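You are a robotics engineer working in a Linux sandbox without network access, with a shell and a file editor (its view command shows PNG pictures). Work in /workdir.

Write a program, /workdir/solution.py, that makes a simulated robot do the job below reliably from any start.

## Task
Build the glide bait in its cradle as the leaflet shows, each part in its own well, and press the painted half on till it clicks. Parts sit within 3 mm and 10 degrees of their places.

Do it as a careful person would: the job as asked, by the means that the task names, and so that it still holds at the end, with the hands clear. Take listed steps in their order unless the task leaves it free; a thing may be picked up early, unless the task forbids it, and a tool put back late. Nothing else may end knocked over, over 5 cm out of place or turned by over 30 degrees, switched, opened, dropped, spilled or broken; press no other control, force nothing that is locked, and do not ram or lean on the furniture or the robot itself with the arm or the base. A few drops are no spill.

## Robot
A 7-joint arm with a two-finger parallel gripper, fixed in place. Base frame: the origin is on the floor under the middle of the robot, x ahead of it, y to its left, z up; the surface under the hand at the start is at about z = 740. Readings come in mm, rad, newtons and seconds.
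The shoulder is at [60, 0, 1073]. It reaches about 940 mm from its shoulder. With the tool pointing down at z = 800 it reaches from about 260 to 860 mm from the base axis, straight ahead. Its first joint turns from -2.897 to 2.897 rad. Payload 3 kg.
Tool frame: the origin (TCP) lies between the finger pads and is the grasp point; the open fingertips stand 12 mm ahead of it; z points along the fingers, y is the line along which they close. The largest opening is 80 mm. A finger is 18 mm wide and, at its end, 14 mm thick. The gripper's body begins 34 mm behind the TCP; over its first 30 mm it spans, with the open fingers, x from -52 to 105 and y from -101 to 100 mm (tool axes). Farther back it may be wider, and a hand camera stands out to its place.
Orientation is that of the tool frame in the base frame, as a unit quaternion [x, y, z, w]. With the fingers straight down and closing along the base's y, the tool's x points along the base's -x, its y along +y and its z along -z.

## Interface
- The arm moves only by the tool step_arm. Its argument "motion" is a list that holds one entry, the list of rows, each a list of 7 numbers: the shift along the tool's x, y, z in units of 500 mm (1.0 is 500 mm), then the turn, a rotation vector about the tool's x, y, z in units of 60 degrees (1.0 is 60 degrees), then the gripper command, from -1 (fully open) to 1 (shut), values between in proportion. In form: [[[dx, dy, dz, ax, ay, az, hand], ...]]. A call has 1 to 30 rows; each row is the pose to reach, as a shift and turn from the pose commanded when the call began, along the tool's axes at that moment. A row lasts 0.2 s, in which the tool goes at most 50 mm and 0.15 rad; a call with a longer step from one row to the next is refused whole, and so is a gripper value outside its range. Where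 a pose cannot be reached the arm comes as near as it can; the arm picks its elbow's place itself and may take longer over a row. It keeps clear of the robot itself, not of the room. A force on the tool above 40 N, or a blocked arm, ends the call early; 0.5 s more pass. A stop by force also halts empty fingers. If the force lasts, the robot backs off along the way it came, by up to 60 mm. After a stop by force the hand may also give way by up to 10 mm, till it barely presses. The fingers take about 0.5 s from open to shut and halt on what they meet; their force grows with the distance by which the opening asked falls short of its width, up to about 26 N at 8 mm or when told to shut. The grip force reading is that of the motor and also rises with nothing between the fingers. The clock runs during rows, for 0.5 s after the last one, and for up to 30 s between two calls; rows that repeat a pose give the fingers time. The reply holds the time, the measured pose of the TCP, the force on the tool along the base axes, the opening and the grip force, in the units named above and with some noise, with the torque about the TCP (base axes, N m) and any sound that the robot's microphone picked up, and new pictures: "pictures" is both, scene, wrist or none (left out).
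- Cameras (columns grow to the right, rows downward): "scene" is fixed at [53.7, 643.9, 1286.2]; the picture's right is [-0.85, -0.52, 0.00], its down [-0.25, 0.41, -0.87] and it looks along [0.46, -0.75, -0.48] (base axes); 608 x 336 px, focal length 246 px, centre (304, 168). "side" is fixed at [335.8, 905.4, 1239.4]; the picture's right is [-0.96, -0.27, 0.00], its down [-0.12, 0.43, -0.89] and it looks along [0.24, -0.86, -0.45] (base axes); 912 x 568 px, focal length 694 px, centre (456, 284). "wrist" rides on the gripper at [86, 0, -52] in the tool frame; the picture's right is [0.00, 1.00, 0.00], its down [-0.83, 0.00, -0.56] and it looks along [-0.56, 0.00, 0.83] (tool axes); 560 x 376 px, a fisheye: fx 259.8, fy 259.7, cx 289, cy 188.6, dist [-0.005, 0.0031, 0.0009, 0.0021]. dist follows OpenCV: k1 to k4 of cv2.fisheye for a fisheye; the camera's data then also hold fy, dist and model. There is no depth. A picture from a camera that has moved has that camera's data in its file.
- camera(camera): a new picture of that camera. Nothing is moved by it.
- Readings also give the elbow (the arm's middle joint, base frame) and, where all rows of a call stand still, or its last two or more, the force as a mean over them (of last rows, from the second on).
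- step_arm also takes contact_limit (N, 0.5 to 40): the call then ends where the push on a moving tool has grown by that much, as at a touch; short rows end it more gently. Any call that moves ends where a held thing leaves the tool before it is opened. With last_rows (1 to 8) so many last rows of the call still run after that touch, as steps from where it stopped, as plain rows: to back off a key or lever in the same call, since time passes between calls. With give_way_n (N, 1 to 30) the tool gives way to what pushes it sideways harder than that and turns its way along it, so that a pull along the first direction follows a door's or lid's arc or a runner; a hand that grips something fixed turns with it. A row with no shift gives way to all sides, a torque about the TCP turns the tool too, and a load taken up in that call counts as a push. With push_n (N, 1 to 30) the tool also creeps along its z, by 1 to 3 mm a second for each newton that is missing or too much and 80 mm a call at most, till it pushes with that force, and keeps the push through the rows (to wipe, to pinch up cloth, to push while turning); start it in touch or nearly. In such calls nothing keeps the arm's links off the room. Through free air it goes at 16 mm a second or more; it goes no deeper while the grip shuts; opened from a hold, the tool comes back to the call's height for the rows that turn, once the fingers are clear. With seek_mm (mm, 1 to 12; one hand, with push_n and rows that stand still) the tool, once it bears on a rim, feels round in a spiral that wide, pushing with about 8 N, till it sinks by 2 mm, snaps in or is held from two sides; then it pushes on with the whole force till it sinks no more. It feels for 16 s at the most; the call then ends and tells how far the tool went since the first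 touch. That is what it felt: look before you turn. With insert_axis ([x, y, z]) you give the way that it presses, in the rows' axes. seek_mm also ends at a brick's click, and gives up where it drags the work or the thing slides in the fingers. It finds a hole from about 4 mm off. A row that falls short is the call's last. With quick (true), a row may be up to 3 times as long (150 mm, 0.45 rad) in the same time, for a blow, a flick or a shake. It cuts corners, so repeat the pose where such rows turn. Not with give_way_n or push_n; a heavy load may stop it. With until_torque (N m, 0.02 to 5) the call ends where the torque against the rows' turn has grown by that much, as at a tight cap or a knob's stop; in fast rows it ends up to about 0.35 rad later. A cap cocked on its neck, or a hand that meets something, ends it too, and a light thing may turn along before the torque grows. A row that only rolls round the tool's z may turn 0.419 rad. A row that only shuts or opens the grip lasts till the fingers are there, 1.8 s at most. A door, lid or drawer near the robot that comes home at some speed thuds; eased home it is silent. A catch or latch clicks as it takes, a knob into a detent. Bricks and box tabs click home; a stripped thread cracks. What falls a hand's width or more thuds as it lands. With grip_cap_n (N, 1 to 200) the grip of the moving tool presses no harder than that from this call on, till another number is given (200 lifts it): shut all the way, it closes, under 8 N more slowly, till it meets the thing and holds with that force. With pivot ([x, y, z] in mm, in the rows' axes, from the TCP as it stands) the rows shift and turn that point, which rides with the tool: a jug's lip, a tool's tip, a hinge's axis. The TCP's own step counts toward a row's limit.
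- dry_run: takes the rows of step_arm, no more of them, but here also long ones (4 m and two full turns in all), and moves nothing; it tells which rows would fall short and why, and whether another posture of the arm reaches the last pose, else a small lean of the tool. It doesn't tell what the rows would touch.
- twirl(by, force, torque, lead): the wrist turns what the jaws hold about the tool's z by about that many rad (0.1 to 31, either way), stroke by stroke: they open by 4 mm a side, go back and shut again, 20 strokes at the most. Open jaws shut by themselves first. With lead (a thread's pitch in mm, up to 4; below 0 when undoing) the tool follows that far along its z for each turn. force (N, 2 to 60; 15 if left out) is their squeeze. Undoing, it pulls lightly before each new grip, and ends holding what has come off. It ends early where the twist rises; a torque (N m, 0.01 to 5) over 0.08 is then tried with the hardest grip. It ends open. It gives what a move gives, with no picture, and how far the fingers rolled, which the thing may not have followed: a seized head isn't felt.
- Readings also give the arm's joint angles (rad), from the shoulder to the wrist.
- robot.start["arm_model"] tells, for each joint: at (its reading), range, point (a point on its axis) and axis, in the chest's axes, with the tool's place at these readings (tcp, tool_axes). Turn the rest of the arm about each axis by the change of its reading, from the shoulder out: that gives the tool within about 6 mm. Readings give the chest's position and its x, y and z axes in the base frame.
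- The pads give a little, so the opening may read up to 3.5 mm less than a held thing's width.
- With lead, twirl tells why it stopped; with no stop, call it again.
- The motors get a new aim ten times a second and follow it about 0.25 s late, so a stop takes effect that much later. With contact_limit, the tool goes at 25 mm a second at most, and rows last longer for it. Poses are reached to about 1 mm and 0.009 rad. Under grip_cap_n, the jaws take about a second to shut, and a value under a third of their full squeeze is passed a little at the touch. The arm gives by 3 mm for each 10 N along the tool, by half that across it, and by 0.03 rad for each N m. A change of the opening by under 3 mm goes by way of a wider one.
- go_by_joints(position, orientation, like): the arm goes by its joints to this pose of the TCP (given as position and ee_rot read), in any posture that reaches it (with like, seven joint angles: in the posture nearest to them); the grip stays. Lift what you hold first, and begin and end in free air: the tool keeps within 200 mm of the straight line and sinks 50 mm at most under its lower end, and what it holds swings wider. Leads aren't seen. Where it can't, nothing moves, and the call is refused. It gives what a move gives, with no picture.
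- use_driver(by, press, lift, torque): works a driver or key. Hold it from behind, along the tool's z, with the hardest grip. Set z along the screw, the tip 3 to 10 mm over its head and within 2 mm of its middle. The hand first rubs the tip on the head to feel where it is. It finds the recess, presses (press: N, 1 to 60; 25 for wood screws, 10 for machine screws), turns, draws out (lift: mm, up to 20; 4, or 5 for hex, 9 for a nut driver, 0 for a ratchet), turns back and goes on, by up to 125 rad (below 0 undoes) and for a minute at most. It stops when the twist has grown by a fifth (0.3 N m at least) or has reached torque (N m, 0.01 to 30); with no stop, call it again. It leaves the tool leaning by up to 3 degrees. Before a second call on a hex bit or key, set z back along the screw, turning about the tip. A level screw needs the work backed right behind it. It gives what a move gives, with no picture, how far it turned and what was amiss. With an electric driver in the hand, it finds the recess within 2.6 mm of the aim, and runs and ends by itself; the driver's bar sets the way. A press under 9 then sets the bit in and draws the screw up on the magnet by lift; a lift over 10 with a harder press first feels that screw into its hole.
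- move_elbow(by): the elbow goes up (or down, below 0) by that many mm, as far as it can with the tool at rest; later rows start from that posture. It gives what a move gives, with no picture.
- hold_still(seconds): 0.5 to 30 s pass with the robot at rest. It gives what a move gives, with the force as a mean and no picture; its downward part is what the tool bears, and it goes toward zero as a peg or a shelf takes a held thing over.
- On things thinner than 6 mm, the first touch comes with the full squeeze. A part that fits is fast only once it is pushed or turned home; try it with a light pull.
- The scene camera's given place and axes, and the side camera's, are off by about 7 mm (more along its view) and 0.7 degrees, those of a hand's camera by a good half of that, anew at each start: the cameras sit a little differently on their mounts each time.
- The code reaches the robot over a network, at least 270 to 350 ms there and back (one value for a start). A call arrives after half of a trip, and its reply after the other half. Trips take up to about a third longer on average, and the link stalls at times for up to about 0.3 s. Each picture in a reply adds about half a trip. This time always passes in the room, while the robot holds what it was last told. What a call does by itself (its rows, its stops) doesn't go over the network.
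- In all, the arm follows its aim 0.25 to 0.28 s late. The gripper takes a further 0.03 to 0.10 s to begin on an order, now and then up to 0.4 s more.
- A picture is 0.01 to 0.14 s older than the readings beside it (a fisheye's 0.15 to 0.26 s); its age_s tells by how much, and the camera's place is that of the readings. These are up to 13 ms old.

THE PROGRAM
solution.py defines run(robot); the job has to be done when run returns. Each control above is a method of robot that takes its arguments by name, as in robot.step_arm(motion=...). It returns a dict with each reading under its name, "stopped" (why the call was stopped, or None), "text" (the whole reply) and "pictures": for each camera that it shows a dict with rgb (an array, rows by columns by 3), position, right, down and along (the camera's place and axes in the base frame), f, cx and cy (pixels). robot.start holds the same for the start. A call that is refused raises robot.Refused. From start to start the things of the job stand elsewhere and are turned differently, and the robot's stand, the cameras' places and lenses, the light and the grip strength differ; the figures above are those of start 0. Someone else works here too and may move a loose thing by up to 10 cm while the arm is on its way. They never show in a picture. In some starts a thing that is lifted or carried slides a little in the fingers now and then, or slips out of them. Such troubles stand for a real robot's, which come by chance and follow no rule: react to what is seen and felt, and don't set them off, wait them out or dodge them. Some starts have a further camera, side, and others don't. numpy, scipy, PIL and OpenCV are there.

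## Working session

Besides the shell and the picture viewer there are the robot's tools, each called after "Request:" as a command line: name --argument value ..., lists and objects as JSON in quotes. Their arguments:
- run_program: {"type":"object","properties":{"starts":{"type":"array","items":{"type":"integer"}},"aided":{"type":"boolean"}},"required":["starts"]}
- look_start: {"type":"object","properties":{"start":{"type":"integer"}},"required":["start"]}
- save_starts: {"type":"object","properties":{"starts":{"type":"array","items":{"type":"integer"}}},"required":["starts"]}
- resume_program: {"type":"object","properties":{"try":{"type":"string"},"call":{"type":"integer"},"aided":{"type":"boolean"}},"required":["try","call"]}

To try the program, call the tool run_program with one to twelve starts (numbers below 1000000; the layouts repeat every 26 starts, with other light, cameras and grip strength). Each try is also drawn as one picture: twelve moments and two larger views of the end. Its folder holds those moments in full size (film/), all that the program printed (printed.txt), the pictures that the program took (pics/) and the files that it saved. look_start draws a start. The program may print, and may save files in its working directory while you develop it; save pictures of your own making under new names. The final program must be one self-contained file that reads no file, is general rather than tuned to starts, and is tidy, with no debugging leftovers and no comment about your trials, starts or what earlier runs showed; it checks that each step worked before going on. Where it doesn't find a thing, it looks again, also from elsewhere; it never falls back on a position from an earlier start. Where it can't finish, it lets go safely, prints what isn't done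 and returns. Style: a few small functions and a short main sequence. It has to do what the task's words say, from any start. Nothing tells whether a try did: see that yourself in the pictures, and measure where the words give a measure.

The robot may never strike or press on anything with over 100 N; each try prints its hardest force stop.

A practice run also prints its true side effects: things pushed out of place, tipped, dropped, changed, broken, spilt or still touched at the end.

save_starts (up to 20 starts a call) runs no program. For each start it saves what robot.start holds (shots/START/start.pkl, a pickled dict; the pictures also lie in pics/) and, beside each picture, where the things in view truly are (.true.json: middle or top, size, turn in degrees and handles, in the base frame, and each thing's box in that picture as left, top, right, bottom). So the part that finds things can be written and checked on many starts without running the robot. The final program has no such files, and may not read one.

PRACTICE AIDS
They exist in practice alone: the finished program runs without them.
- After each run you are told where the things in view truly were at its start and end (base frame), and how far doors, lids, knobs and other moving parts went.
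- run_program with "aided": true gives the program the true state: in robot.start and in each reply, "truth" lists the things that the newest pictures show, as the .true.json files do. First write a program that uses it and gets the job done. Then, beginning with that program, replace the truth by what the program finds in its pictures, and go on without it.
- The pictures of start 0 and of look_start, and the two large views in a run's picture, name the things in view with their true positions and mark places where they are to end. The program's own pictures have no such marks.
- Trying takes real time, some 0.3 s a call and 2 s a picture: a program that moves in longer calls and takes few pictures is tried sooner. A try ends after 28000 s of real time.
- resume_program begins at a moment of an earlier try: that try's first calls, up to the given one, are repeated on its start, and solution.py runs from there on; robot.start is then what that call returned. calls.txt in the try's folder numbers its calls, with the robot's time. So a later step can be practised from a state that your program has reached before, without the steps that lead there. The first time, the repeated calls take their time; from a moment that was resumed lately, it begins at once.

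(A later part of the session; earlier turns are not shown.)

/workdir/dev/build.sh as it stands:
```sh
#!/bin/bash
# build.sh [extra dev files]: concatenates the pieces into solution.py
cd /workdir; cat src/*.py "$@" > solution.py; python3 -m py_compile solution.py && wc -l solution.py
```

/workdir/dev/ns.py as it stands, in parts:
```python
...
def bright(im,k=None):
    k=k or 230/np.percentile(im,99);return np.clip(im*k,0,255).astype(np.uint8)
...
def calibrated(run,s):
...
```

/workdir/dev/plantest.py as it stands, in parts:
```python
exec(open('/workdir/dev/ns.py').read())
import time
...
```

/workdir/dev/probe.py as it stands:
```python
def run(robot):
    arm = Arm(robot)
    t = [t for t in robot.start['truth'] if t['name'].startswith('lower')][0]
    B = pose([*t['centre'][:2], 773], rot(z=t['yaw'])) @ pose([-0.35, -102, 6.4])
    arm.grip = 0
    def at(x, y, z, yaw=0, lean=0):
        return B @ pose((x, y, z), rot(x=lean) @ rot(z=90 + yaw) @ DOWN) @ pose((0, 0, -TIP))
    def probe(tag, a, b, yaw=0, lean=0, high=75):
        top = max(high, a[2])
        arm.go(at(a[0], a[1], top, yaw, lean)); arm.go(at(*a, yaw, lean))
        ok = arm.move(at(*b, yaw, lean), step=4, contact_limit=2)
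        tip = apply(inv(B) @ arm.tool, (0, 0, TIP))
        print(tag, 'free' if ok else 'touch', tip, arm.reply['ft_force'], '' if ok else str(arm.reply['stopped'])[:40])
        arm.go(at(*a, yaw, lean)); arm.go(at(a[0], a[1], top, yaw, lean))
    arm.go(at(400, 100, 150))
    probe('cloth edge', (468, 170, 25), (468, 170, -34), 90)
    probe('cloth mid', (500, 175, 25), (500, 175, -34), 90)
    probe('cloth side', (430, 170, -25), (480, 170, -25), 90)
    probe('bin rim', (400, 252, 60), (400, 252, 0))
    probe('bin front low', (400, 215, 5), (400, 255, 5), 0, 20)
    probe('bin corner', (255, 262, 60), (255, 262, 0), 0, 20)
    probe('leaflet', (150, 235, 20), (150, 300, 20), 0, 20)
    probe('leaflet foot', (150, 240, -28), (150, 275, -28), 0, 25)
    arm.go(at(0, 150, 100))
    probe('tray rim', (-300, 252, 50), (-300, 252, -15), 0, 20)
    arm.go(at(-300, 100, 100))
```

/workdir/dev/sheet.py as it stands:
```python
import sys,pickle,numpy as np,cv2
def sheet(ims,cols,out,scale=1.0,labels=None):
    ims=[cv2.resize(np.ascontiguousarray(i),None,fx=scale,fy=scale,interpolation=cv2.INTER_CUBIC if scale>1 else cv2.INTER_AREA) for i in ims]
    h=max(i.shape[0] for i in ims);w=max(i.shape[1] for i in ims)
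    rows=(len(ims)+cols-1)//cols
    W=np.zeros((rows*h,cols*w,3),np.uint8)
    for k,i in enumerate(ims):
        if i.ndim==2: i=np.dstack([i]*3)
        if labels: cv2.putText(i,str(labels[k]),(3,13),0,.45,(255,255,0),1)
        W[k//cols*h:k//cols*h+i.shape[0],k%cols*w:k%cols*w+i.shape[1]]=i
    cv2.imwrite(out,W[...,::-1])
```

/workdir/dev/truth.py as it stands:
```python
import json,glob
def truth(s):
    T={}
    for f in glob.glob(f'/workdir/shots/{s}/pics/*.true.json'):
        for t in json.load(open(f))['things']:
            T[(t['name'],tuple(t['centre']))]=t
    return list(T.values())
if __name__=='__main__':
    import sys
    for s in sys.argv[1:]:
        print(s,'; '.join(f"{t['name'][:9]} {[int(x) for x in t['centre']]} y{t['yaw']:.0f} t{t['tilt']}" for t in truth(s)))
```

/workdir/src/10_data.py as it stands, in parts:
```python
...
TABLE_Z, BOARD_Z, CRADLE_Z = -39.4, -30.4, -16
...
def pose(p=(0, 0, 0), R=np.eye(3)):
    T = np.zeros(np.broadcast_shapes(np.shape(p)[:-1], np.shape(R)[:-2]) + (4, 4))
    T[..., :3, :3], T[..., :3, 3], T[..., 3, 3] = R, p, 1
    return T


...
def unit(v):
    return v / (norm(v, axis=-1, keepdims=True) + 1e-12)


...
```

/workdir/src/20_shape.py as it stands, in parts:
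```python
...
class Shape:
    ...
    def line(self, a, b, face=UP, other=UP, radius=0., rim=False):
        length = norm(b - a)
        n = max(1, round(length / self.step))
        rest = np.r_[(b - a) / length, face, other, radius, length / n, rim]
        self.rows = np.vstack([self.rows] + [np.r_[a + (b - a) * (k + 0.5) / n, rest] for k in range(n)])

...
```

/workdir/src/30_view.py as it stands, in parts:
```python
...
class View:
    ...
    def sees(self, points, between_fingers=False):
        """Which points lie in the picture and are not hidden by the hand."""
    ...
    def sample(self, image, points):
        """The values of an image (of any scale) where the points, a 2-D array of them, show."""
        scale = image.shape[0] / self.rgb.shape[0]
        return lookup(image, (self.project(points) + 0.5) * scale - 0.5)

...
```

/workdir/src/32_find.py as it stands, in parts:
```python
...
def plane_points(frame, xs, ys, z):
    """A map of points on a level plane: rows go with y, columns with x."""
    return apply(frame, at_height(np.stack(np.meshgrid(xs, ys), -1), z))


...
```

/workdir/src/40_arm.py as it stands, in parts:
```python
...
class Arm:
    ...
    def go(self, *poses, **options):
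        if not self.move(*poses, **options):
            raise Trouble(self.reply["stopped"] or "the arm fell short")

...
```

View /tmp/o.png

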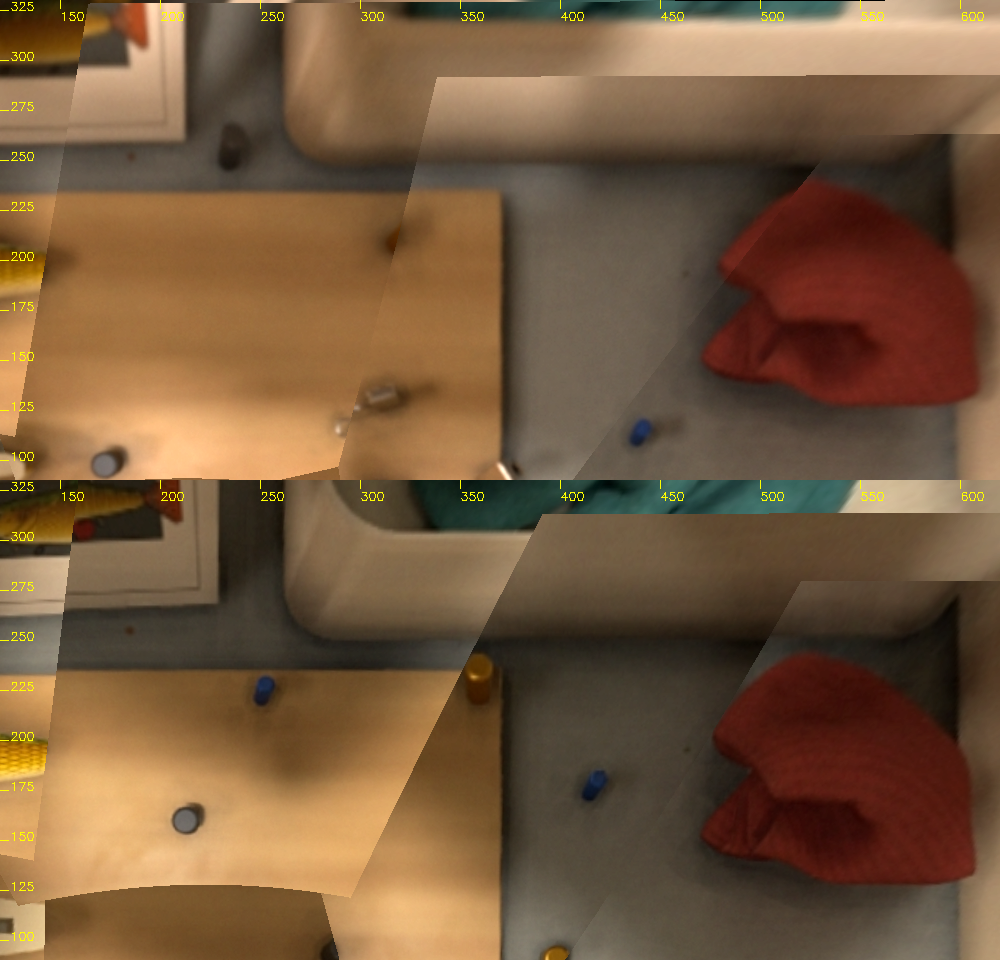

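```bash
cd /workdir && python3 - <<'E'
s=open('dev/probe.py').read()
i=s.index("    arm.go(at(400, 100, 150))")
s=s[:i]+'''    arm.go(at(400, 100, 150))
    probe('cloth a', (520, 165, 25), (520, 165, -35), -90, 15)
    probe('cloth b', (500, 140, 25), (500, 140, -35), -90, 15)
    probe('cloth side', (440, 165, -28), (515, 165, -28), -90, 15)
    arm.go(at(400, 100, 100))
    probe('bin rim', (400, 252, 60), (400, 252, 0))
    probe('bin front low', (400, 215, 5), (400, 255, 5), 0, 20)
    probe('bin front lower', (420, 220, -25), (420, 255, -25), 0, 30)
    probe('bin corner', (258, 250, 60), (258, 250, 0), 0, 25)
    probe('bin side', (235, 275, 20), (275, 275, 20), 0, 30)
    probe('leaflet', (150, 235, 20), (150, 300, 20), 0, 20)
    probe('leaflet foot', (150, 240, -26), (150, 280, -26), 0, 25)
    arm.go(at(0, 150, 100))
    probe('tray rim', (-300, 252, 50), (-300, 252, -15), 0, 20)
    arm.go(at(-300, 100, 100))
'''
s=s.replace("arm.reply['ft_force'],","arm.reply['ft_force'], arm.reply['wrist_torque'],")
open('dev/probe.py','w').write(s)
E
dev/build.sh dev/probe.py dev/rec.py
```

```text
972 solution.py
```

Request:
run_program --starts '[3]' --aided true

```text
start 3: the program ran to its end; ended at 119 s after 59 calls; force stops 0; side effects: none; picture: runs/010_start3/film.png
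truly, at the start (base frame, mm): lower bait half middle [661.0, 99.0, 765.0], turned -90.0 degrees; grey lead weight middle [608.0, -188.0, 758.0], turned 126.0 degrees; grey lead weight middle [734.0, -97.0, 758.0], turned 109.0 degrees; grey lead weight middle [562.0, -307.0, 749.0], turned 116.0 degrees; grey lead weight middle [637.0, -151.0, 758.0], turned -178.0 degrees; brass rattle middle [803.0, 133.0, 749.0], turned 156.0 degrees; brass rattle middle [669.0, -191.0, 758.0], turned -160.0 degrees; brass rattle middle [601.0, -261.0, 758.0], turned -93.0 degrees; blue dowel middle [558.0, -82.0, 758.0], turned -40.0 degrees; blue dowel middle [778.0, -117.0, 758.0], turned -49.0 degrees; short hook hanger middle [569.0, -230.0, 754.0], turned -170.0 degrees; short hook hanger middle [574.0, -370.0, 749.0], turned -60.0 degrees; long line tie middle [780.0, -289.0, 750.0], turned 104.0 degrees; green back fin middle [676.0, 483.0, 748.0], turned -85.0 degrees; yellow back fin middle [567.0, 440.0, 754.0], turned 161.0 degrees; red belly fin middle [557.0, 306.0, 754.0], turned 174.0 degrees
truly, at the end (base frame, mm): lower bait half middle [661.0, 99.0, 765.0], turned -90.0 degrees; grey lead weight middle [608.0, -188.0, 758.0], turned 126.0 degrees; grey lead weight middle [734.0, -97.0, 758.0], turned 108.0 degrees; grey lead weight middle [562.0, -307.0, 749.0], turned 116.0 degrees; grey lead weight middle [637.0, -151.0, 758.0], turned -178.0 degrees; brass rattle middle [803.0, 133.0, 749.0], turned 156.0 degrees; brass rattle middle [669.0, -191.0, 758.0], turned -160.0 degrees; brass rattle middle [601.0, -261.0, 758.0], turned -93.0 degrees; blue dowel middle [558.0, -82.0, 758.0], turned -40.0 degrees; blue dowel middle [778.0, -117.0, 758.0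], turned -49.0 degrees; short hook hanger middle [569.0, -230.0, 754.0], turned -170.0 degrees; short hook hanger middle [574.0, -370.0, 749.0], turned -60.0 degrees; long line tie middle [780.0, -289.0, 750.0], turned 104.0 degrees; green back fin middle [676.0, 483.0, 748.0], turned -85.0 degrees; yellow back fin middle [567.0, 440.0, 754.0], turned 161.0 degrees; red belly fin middle [557.0, 306.0, 754.0], turned 174.0 degrees
cloth a touch [520.5 164.7 -20. ] [-0.8, -0.7, 1.5] [-0.01, 0.01, -0.02] stopped in row 14: the force on the tool
cloth b touch [500.7 141.1 -24.5] [-0.8, -1.0, 2.1] [0.02, -0.01, 0.02] stopped in row 16: the force on the tool
cloth side free [513.7 164.3 -28.4] [-0.8, -0.3, 0.2] [-0.01, 0.02, 0.03] 
bin rim touch [398.7 249.3  30.8] [-0.2, 0.5, 0.4] [-0.01, 0.03, 0.05] stopped in row 10: the force on the tool
bin front low touch [401.6 250.6   5.1] [-0.9, 0.1, -0.1] [0.0, 0.0, 0.03] stopped in row 11: the force on the tool
bin front lower touch [418.8 251.5 -25.8] [-1.3, -0.4, 0.9] [0.01, 0.0, 0.0] stopped in row 9: the force on the tool 
bin corner free [257.3 249.1  -0.8] [-0.6, -0.2, 0.4] [-0.03, -0.02, -0.03] 
bin side touch [249.9 274.3  19.2] [-0.5, -0.4, -0.4] [-0.01, 0.0, 0.02] stopped in row 6: the force on the tool 
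leaflet touch [149.2 291.4  20.1] [-0.2, 0.8, 0.6] [0.03, 0.03, -0.02] stopped in row 17: the force on the tool
leaflet foot touch [148.9 271.3 -26.1] [1.3, -0.5, 0.6] [0.0, 0.01, -0.02] stopped in row 10: the force on the tool
tray rim touch [-297.5  250.6   13.2] [-0.2, -0.5, 1.0] [0.02, 0.05, 0.0] stopped in row 13: the force on the tool
calls 59 pictures 1 cpu 0 wall 159 sim 118.5
```

```bash
cd /workdir && python3 - <<'E'
s=open('dev/probe.py').read()
i=s.index("    arm.go(at(400, 100, 150))")
s=s[:i]+'''    arm.go(at(150, 100, 150))
    probe('leaflet', (0, 235, 20), (0, 300, 20), 0, 20)
    probe('leaflet high', (0, 260, 60), (0, 320, 60), 0, 20)
    arm.go(at(0, 150, 100))
    for yaw in (90, -90):
        probe('hand end', (0, 170, 0), (0, 240, 0), yaw, 0)
        probe('hand end lean', (0, 190, 0), (0, 250, 0), yaw, 8)
    arm.go(at(0, 100, 100))
'''
open('dev/probe.py','w').write(s)
E
dev/build.sh dev/probe.py dev/rec.py
cat > /tmp/a.py <<'E'
exec(open('/workdir/dev/ns.py').read())
out=[]
for s in (0,9,12,19):
    V,T=calibrated(f'008_start{s}',s)
    B=T@pose([0,-103,6.4])
    S=[v for v in V if v.tag=='survey']
    xs,ys=np.arange(-450,450,.75),np.arange(330,150,-.75)
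    P=plane_points(B,xs,ys,TABLE_Z)
    best=np.zeros(P.shape[:2]);im=np.zeros(P.shape,np.uint8)
    for v in S:
        w=unit(v.eye-P)[...,2]*v.sees(P);m=w>best;best[m]=w[m];im[m]=v.sample(v.rgb,P)[m]
    im=bright(im)
    for x in range(-400,450,50):
        cv2.line(im,(int((x+450)/.75),0),(int((x+450)/.75),8),(255,255,0));cv2.putText(im,str(x),(int((x+450)/.75),20),0,.4,(255,255,0))
    for y in range(175,330,25):
        for x0 in (0,600): cv2.line(im,(x0,int((330-y)/.75)),(x0+8,int((330-y)/.75)),(255,255,0));cv2.putText(im,str(y),(x0+10,int((330-y)/.75)),0,.4,(255,255,0))
    out.append(im)
cv2.imwrite('/tmp/o.png',np.vstack(out)[...,::-1])
E
python3 /tmp/a.py
```

```text
965 solution.py
```

Request:
run_program --starts '[3]' --aided true

```text
start 3: the program ran to its end; ended at 72 s after 34 calls; force stops 0; side effects: none; picture: runs/011_start3/film.png
truly, at the start (base frame, mm): lower bait half middle [661.0, 99.0, 765.0], turned -90.0 degrees; grey lead weight middle [608.0, -188.0, 758.0], turned 126.0 degrees; grey lead weight middle [734.0, -97.0, 758.0], turned 109.0 degrees; grey lead weight middle [562.0, -307.0, 749.0], turned 116.0 degrees; grey lead weight middle [637.0, -151.0, 758.0], turned -178.0 degrees; brass rattle middle [803.0, 133.0, 749.0], turned 156.0 degrees; brass rattle middle [669.0, -191.0, 758.0], turned -160.0 degrees; brass rattle middle [601.0, -261.0, 758.0], turned -93.0 degrees; blue dowel middle [558.0, -82.0, 758.0], turned -40.0 degrees; blue dowel middle [778.0, -117.0, 758.0], turned -49.0 degrees; short hook hanger middle [569.0, -230.0, 754.0], turned -170.0 degrees; short hook hanger middle [574.0, -370.0, 749.0], turned -60.0 degrees; long line tie middle [780.0, -289.0, 750.0],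 turned 104.0 degrees; green back fin middle [676.0, 483.0, 748.0], turned -85.0 degrees; yellow back fin middle [567.0, 440.0, 754.0], turned 161.0 degrees; red belly fin middle [557.0, 306.0, 754.0], turned 174.0 degrees
truly, at the end (base frame, mm): lower bait half middle [661.0, 99.0, 765.0], turned -90.0 degrees; grey lead weight middle [608.0, -188.0, 758.0], turned 126.0 degrees; grey lead weight middle [734.0, -97.0, 758.0], turned 109.0 degrees; grey lead weight middle [562.0, -307.0, 749.0], turned 116.0 degrees; grey lead weight middle [637.0, -151.0, 758.0], turned -178.0 degrees; brass rattle middle [803.0, 133.0, 749.0], turned 156.0 degrees; brass rattle middle [669.0, -191.0, 758.0], turned -160.0 degrees; brass rattle middle [601.0, -261.0, 758.0], turned -93.0 degrees; blue dowel middle [558.0, -82.0, 758.0], turned -40.0 degrees; blue dowel middle [778.0, -117.0, 758.0], turned -49.0 degrees; short hook hanger middle [569.0, -230.0, 754.0], turned -170.0 degrees; short hook hanger middle [574.0, -370.0, 749.0], turned -60.0 degrees; long line tie middle [780.0, -289.0, 750.0], turned 104.0 degrees; green back fin middle [676.0, 483.0, 748.0], turned -85.0 degrees; yellow back fin middle [567.0, 440.0, 754.0], turned 161.0 degrees; red belly fin middle [557.0, 306.0, 754.0], turned 174.0 degrees
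leaflet touch [ -0.4 296.4  20.1] [-0.4, 0.0, -0.6] [0.01, 0.01, 0.03] stopped in row 17: the force on the tool
leaflet high free [  1.1 319.7  59.8] [0.9, -0.2, 0.3] [0.02, 0.05, -0.02] 
hand end touch [ -0.1 226.2   0.2] [0.7, 0.1, 0.9] [0.02, -0.02, -0.02] stopped in row 16: the force on the tool
hand end lean touch [  0.9 245.5  -0.9] [-0.1, 0.2, 0.6] [0.01, -0.01, -0.02] stopped in row 16: the force on the tool
hand end touch [ -1.  232.6   0.7] [-0.5, -0.1, -0.1] [0.0, 0.04, 0.03] stopped in row 18: the force on the tool
hand end lean free [  0.9 249.8  -1.1] [0.7, 0.0, 0.1] [-0.01, 0.02, 0.01] 
calls 34 pictures 1 cpu 0 wall 50 sim 72.1
```

View /tmp/o.png

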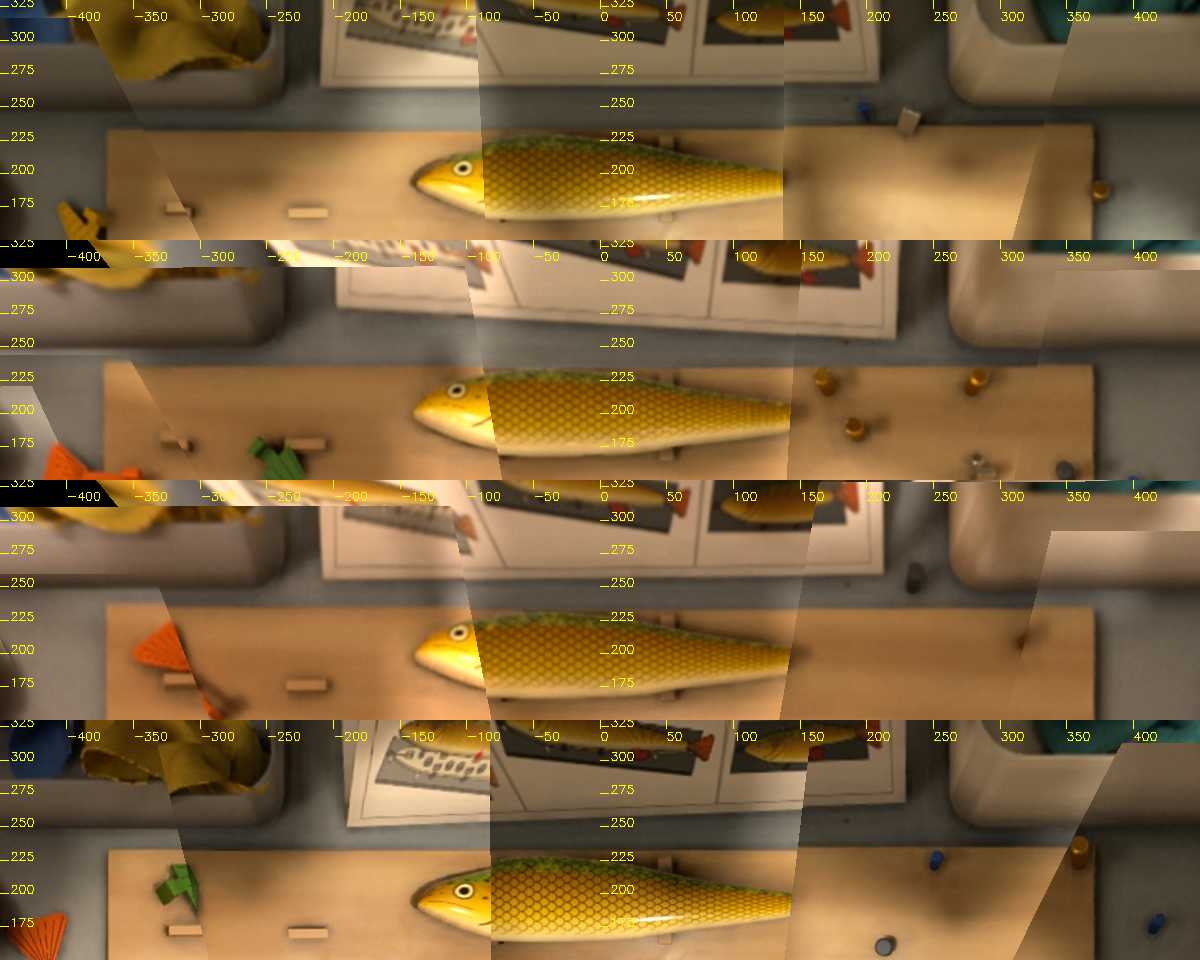

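```bash
cd /workdir && cat dev/collect1.py dev/plantest.py dev/truth.py dev/sheet.py; python3 - <<'E'
exec(open('/workdir/dev/ns.py').read())
for s in range(26):
    t=truth(s); print(s,[(x['name'][:7],x['centre'],x['yaw']) for x in t if 'half' in x['name'] or 'cradle' in x['name']], len(t))
print(truth(1)[0])
E
```

```text
def run(robot):
    arm = Arm(robot)
    t = [t for t in robot.start['truth'] if t['name'].startswith('lower')][0]
    lower = pose([*t['centre'][:2], 773], rot(z=t['yaw'])); bench = lower @ pose([0, -103, 6.4])
    robot.tag = 'over'
    R = rot(z=22)
    arm.picture(pose(SHOULDER * (1, 1, 0) + R @ (516, 0, 1020), R @ DOWN))
    robot.tag = 'cal'
    out = heading(lower) + 90
    for yaw, pitch, d, right in ((-70, 0, 170, 0), (-60, 28, 150, 0), (0, 28, 170, 0), (0, -10, 170, 0), (80, 0, 170, 0), (100, 28, 150, 0)):
        arm.picture(aimed(lower[:3, 3], rot(z=out + yaw) @ rot(y=pitch) @ DOWN, d, right, 12))
    robot.tag = 'survey'
    k = 1
    for x in (-390, -220, 50, 230, 410):
        k = -k
        for y in (-190, -70, 50, 170)[::k]:
            if x < 0 and y < -100: continue
            T = pose(apply(bench, (x, y + 86, TABLE_Z + 147)), rot(z=out) @ DOWN)
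            while not in_reach(T, 8): T[:2, 3] -= 10 * unit(T[:2, 3] - SHOULDER[:2])
            arm.picture(T)
exec(open('/workdir/dev/ns.py').read())
import time
np.set_printoptions(precision=0)
NAMES={'grey':'weight','brass':'rattle','blue':'dowel','short':'hanger','long':'tie','green':'green fin','yellow':'yellow fin','red':'red fin','orange':'tail fin'}
def true_things(s):
    out=[]
    for t in truth(s):
        k=NAMES.get(t['name'].split()[0])
        if not k: continue
        tilt=t['tilt'];up=unit(np.array(RESTS[k][0],float));ax=unit(np.cross(up,UP))
        if k=='hanger' and tilt>80: ax=np.array([0,1.,0]) if t['centre'][2] in(746,755) else np.array([-1.,0,0])
        if k=='tie' and tilt>80: ax=np.array([1.,0,0])
        R=rot(z=t['yaw'])@rot(*(ax*tilt));P=SHAPES[k].points@R.T
        T=pose(np.array(t['centre'])-(P.max(0)+P.min(0))/2,R)
        low=apply(T,SHAPES[k].points)[:,2].min();g=740 if low<745 else 749
        if abs(low-g)<3:T=raised(T,g-low)
        out.append((Thing([],None).put(k,T),tilt))
    return out
if __name__=='__main__':
  for s in map(int,sys.argv[1:]):
    B=true_bench(s);b=Bench(B);b.halves={'lower half':Thing([],None).put('lower half',B),'painted half':Thing([],None).put('painted half',B@pose([0,195,-22.4]))}
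    stamp(b.ground,rectangle(-570,-455,130,235),0);stamp(b.ground,rectangle(470,590,120,235),0)
    th=true_things(s);b.loose=[t for t,_ in th];line=[];t0=time.time()
    for w in LEAFLET:
        c=[(t,tl) for t,tl in th if t.kinds[0]==w[0] and t in b.loose]
        if c:
            t,tl=c[0];p=plan_insertion(b,t,w);tag=''
            if p is None or p.cost>7:
                q=plan_parking(b,t);tag='PARK' if p is None else 'PARK(%.0f)'%p.cost;p=q
            try: next_look(b,t,[],pose([500,0,900],DOWN),30)
            except Trouble: tag+=' NOLOOK'
            xy=b.local(t.middle)[:2]
            if p is None: line.append(f'   {w[0]} t{tl} {xy} FAIL\n')
            elif tag or p.cost>4.5: line.append(f"   {w[0]} t{tl} {xy} {tag} c{p.cost:.1f} w{p.width} tip{p.tip:.0f} lean {angle(p.pick[:3,2],-UP):.0f}/{angle((p.place@p.grip)[:3,2],-UP):.0f} res{angle(p.place[:3,2],UP):.0f} z{p.place[2,3]-B[2,3]:.0f}\n")
            else: pass
            n=0
            while p is not None and tag and n<3:
                n+=1;up=p.place[2,:3];up=UP if up[2]>.9 else up;t.put(w[0],pose(p.place[:3,3],swing(p.place[:3,:3]@up,UP)@p.place[:3,:3]))
                p=plan_insertion(b,t,w);tag=''
                if p is None: p=plan_parking(b,t);tag='PARK'
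                if tag or p.cost>3.5: line.append(f"      then {tag} "+(f"c{p.cost:.1f} w{p.width} lean {angle(p.pick[:3,2],-UP):.0f}/{angle((p.place@p.grip)[:3,2],-UP):.0f} res{angle(p.place[:3,2],UP):.0f}\n" if p else 'FAIL\n'))
            b.loose.remove(t)
        b.seated[w]=Thing([],None).put(w[0],b.well(w))
    print(s,'%.0fs'%(time.time()-t0),'\n'+''.join(line),end='')
import json,glob
def truth(s):
    T={}
    for f in glob.glob(f'/workdir/shots/{s}/pics/*.true.json'):
        for t in json.load(open(f))['things']:
            T[(t['name'],tuple(t['centre']))]=t
    return list(T.values())
if __name__=='__main__':
    import sys
    for s in sys.argv[1:]:
        print(s,'; '.join(f"{t['name'][:9]} {[int(x) for x in t['centre']]} y{t['yaw']:.0f} t{t['tilt']}" for t in truth(s)))
import sys,pickle,numpy as np,cv2
def sheet(ims,cols,out,scale=1.0,labels=None):
    ims=[cv2.resize(np.ascontiguousarray(i),None,fx=scale,fy=scale,interpolation=cv2.INTER_CUBIC if scale>1 else cv2.INTER_AREA) for i in ims]
    h=max(i.shape[0] for i in ims);w=max(i.shape[1] for i in ims)
    rows=(len(ims)+cols-1)//cols
    W=np.zeros((rows*h,cols*w,3),np.uint8)
    for k,i in enumerate(ims):
        if i.ndim==2: i=np.dstack([i]*3)
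        if labels: cv2.putText(i,str(labels[k]),(3,13),0,.45,(255,255,0),1)
        W[k//cols*h:k//cols*h+i.shape[0],k%cols*w:k%cols*w+i.shape[1]]=i
    cv2.imwrite(out,W[...,::-1])
0 [('lower b', [661.0, 49.0, 765.0], -90.0)] 16
1 [('lower b', [656.0, 253.0, 765.0], -90.0)] 16
2 [('lower b', [468.0, 537.0, 765.0], -45.0)] 16
3 [('lower b', [661.0, 99.0, 765.0], -90.0)] 16
4 [('lower b', [661.0, 199.0, 765.0], -90.0)] 16
5 [('lower b', [661.0, 99.0, 765.0], -90.0)] 16
6 [('lower b', [503.0, 502.0, 765.0], -45.0)] 16
7 [('lower b', [661.0, 99.0, 765.0], -90.0)] 16
8 [('lower b', [661.0, 199.0, 765.0], -90.0)] 16
9 [('lower b', [468.0, 537.0, 765.0], -45.0)] 16
10 [('lower b', [661.0, 149.0, 765.0], -90.0)] 16
11 [('lower b', [503.0, 502.0, 765.0], -45.0), ('upper b', [568.0, 567.0, 765.0], -45.0)] 16
12 [('lower b', [503.0, 502.0, 765.0], -45.0)] 16
13 [('lower b', [661.0, -1.0, 765.0], -90.0)] 16
14 [('lower b', [661.0, 99.0, 765.0], -90.0)] 16
15 [('lower b', [661.0, 199.0, 765.0], -90.0)] 16
16 [('lower b', [433.0, 573.0, 765.0], -45.0)] 16
17 [('lower b', [711.0, 99.0, 765.0], -90.0)] 16
18 [('lower b', [661.0, 49.0, 765.0], -90.0)] 16
19 [('lower b', [661.0, -51.0, 765.0], -90.0)] 16
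20 [('lower b', [661.0, 149.0, 765.0], -90.0)] 16
21 [('lower b', [433.0, 573.0, 765.0], -45.0)] 16
22 [('lower b', [661.0, 49.0, 765.0], -90.0)] 16
23 [('lower b', [433.0, 573.0, 765.0], -45.0)] 16
24 [('lower b', [397.0, 608.0, 765.0], -45.0)] 16
25 [('lower b', [661.0, 149.0, 765.0], -90.0)] 16
{'name': 'lower bait half', 'centre': [656.0, 253.0, 765.0], 'size': [290.0, 58.0, 16.0], 'yaw': -90.0, 'tilt': 0, 'foot_top_z': [757.0, 773.0], 'box': [225, 135, 252, 198]}
```

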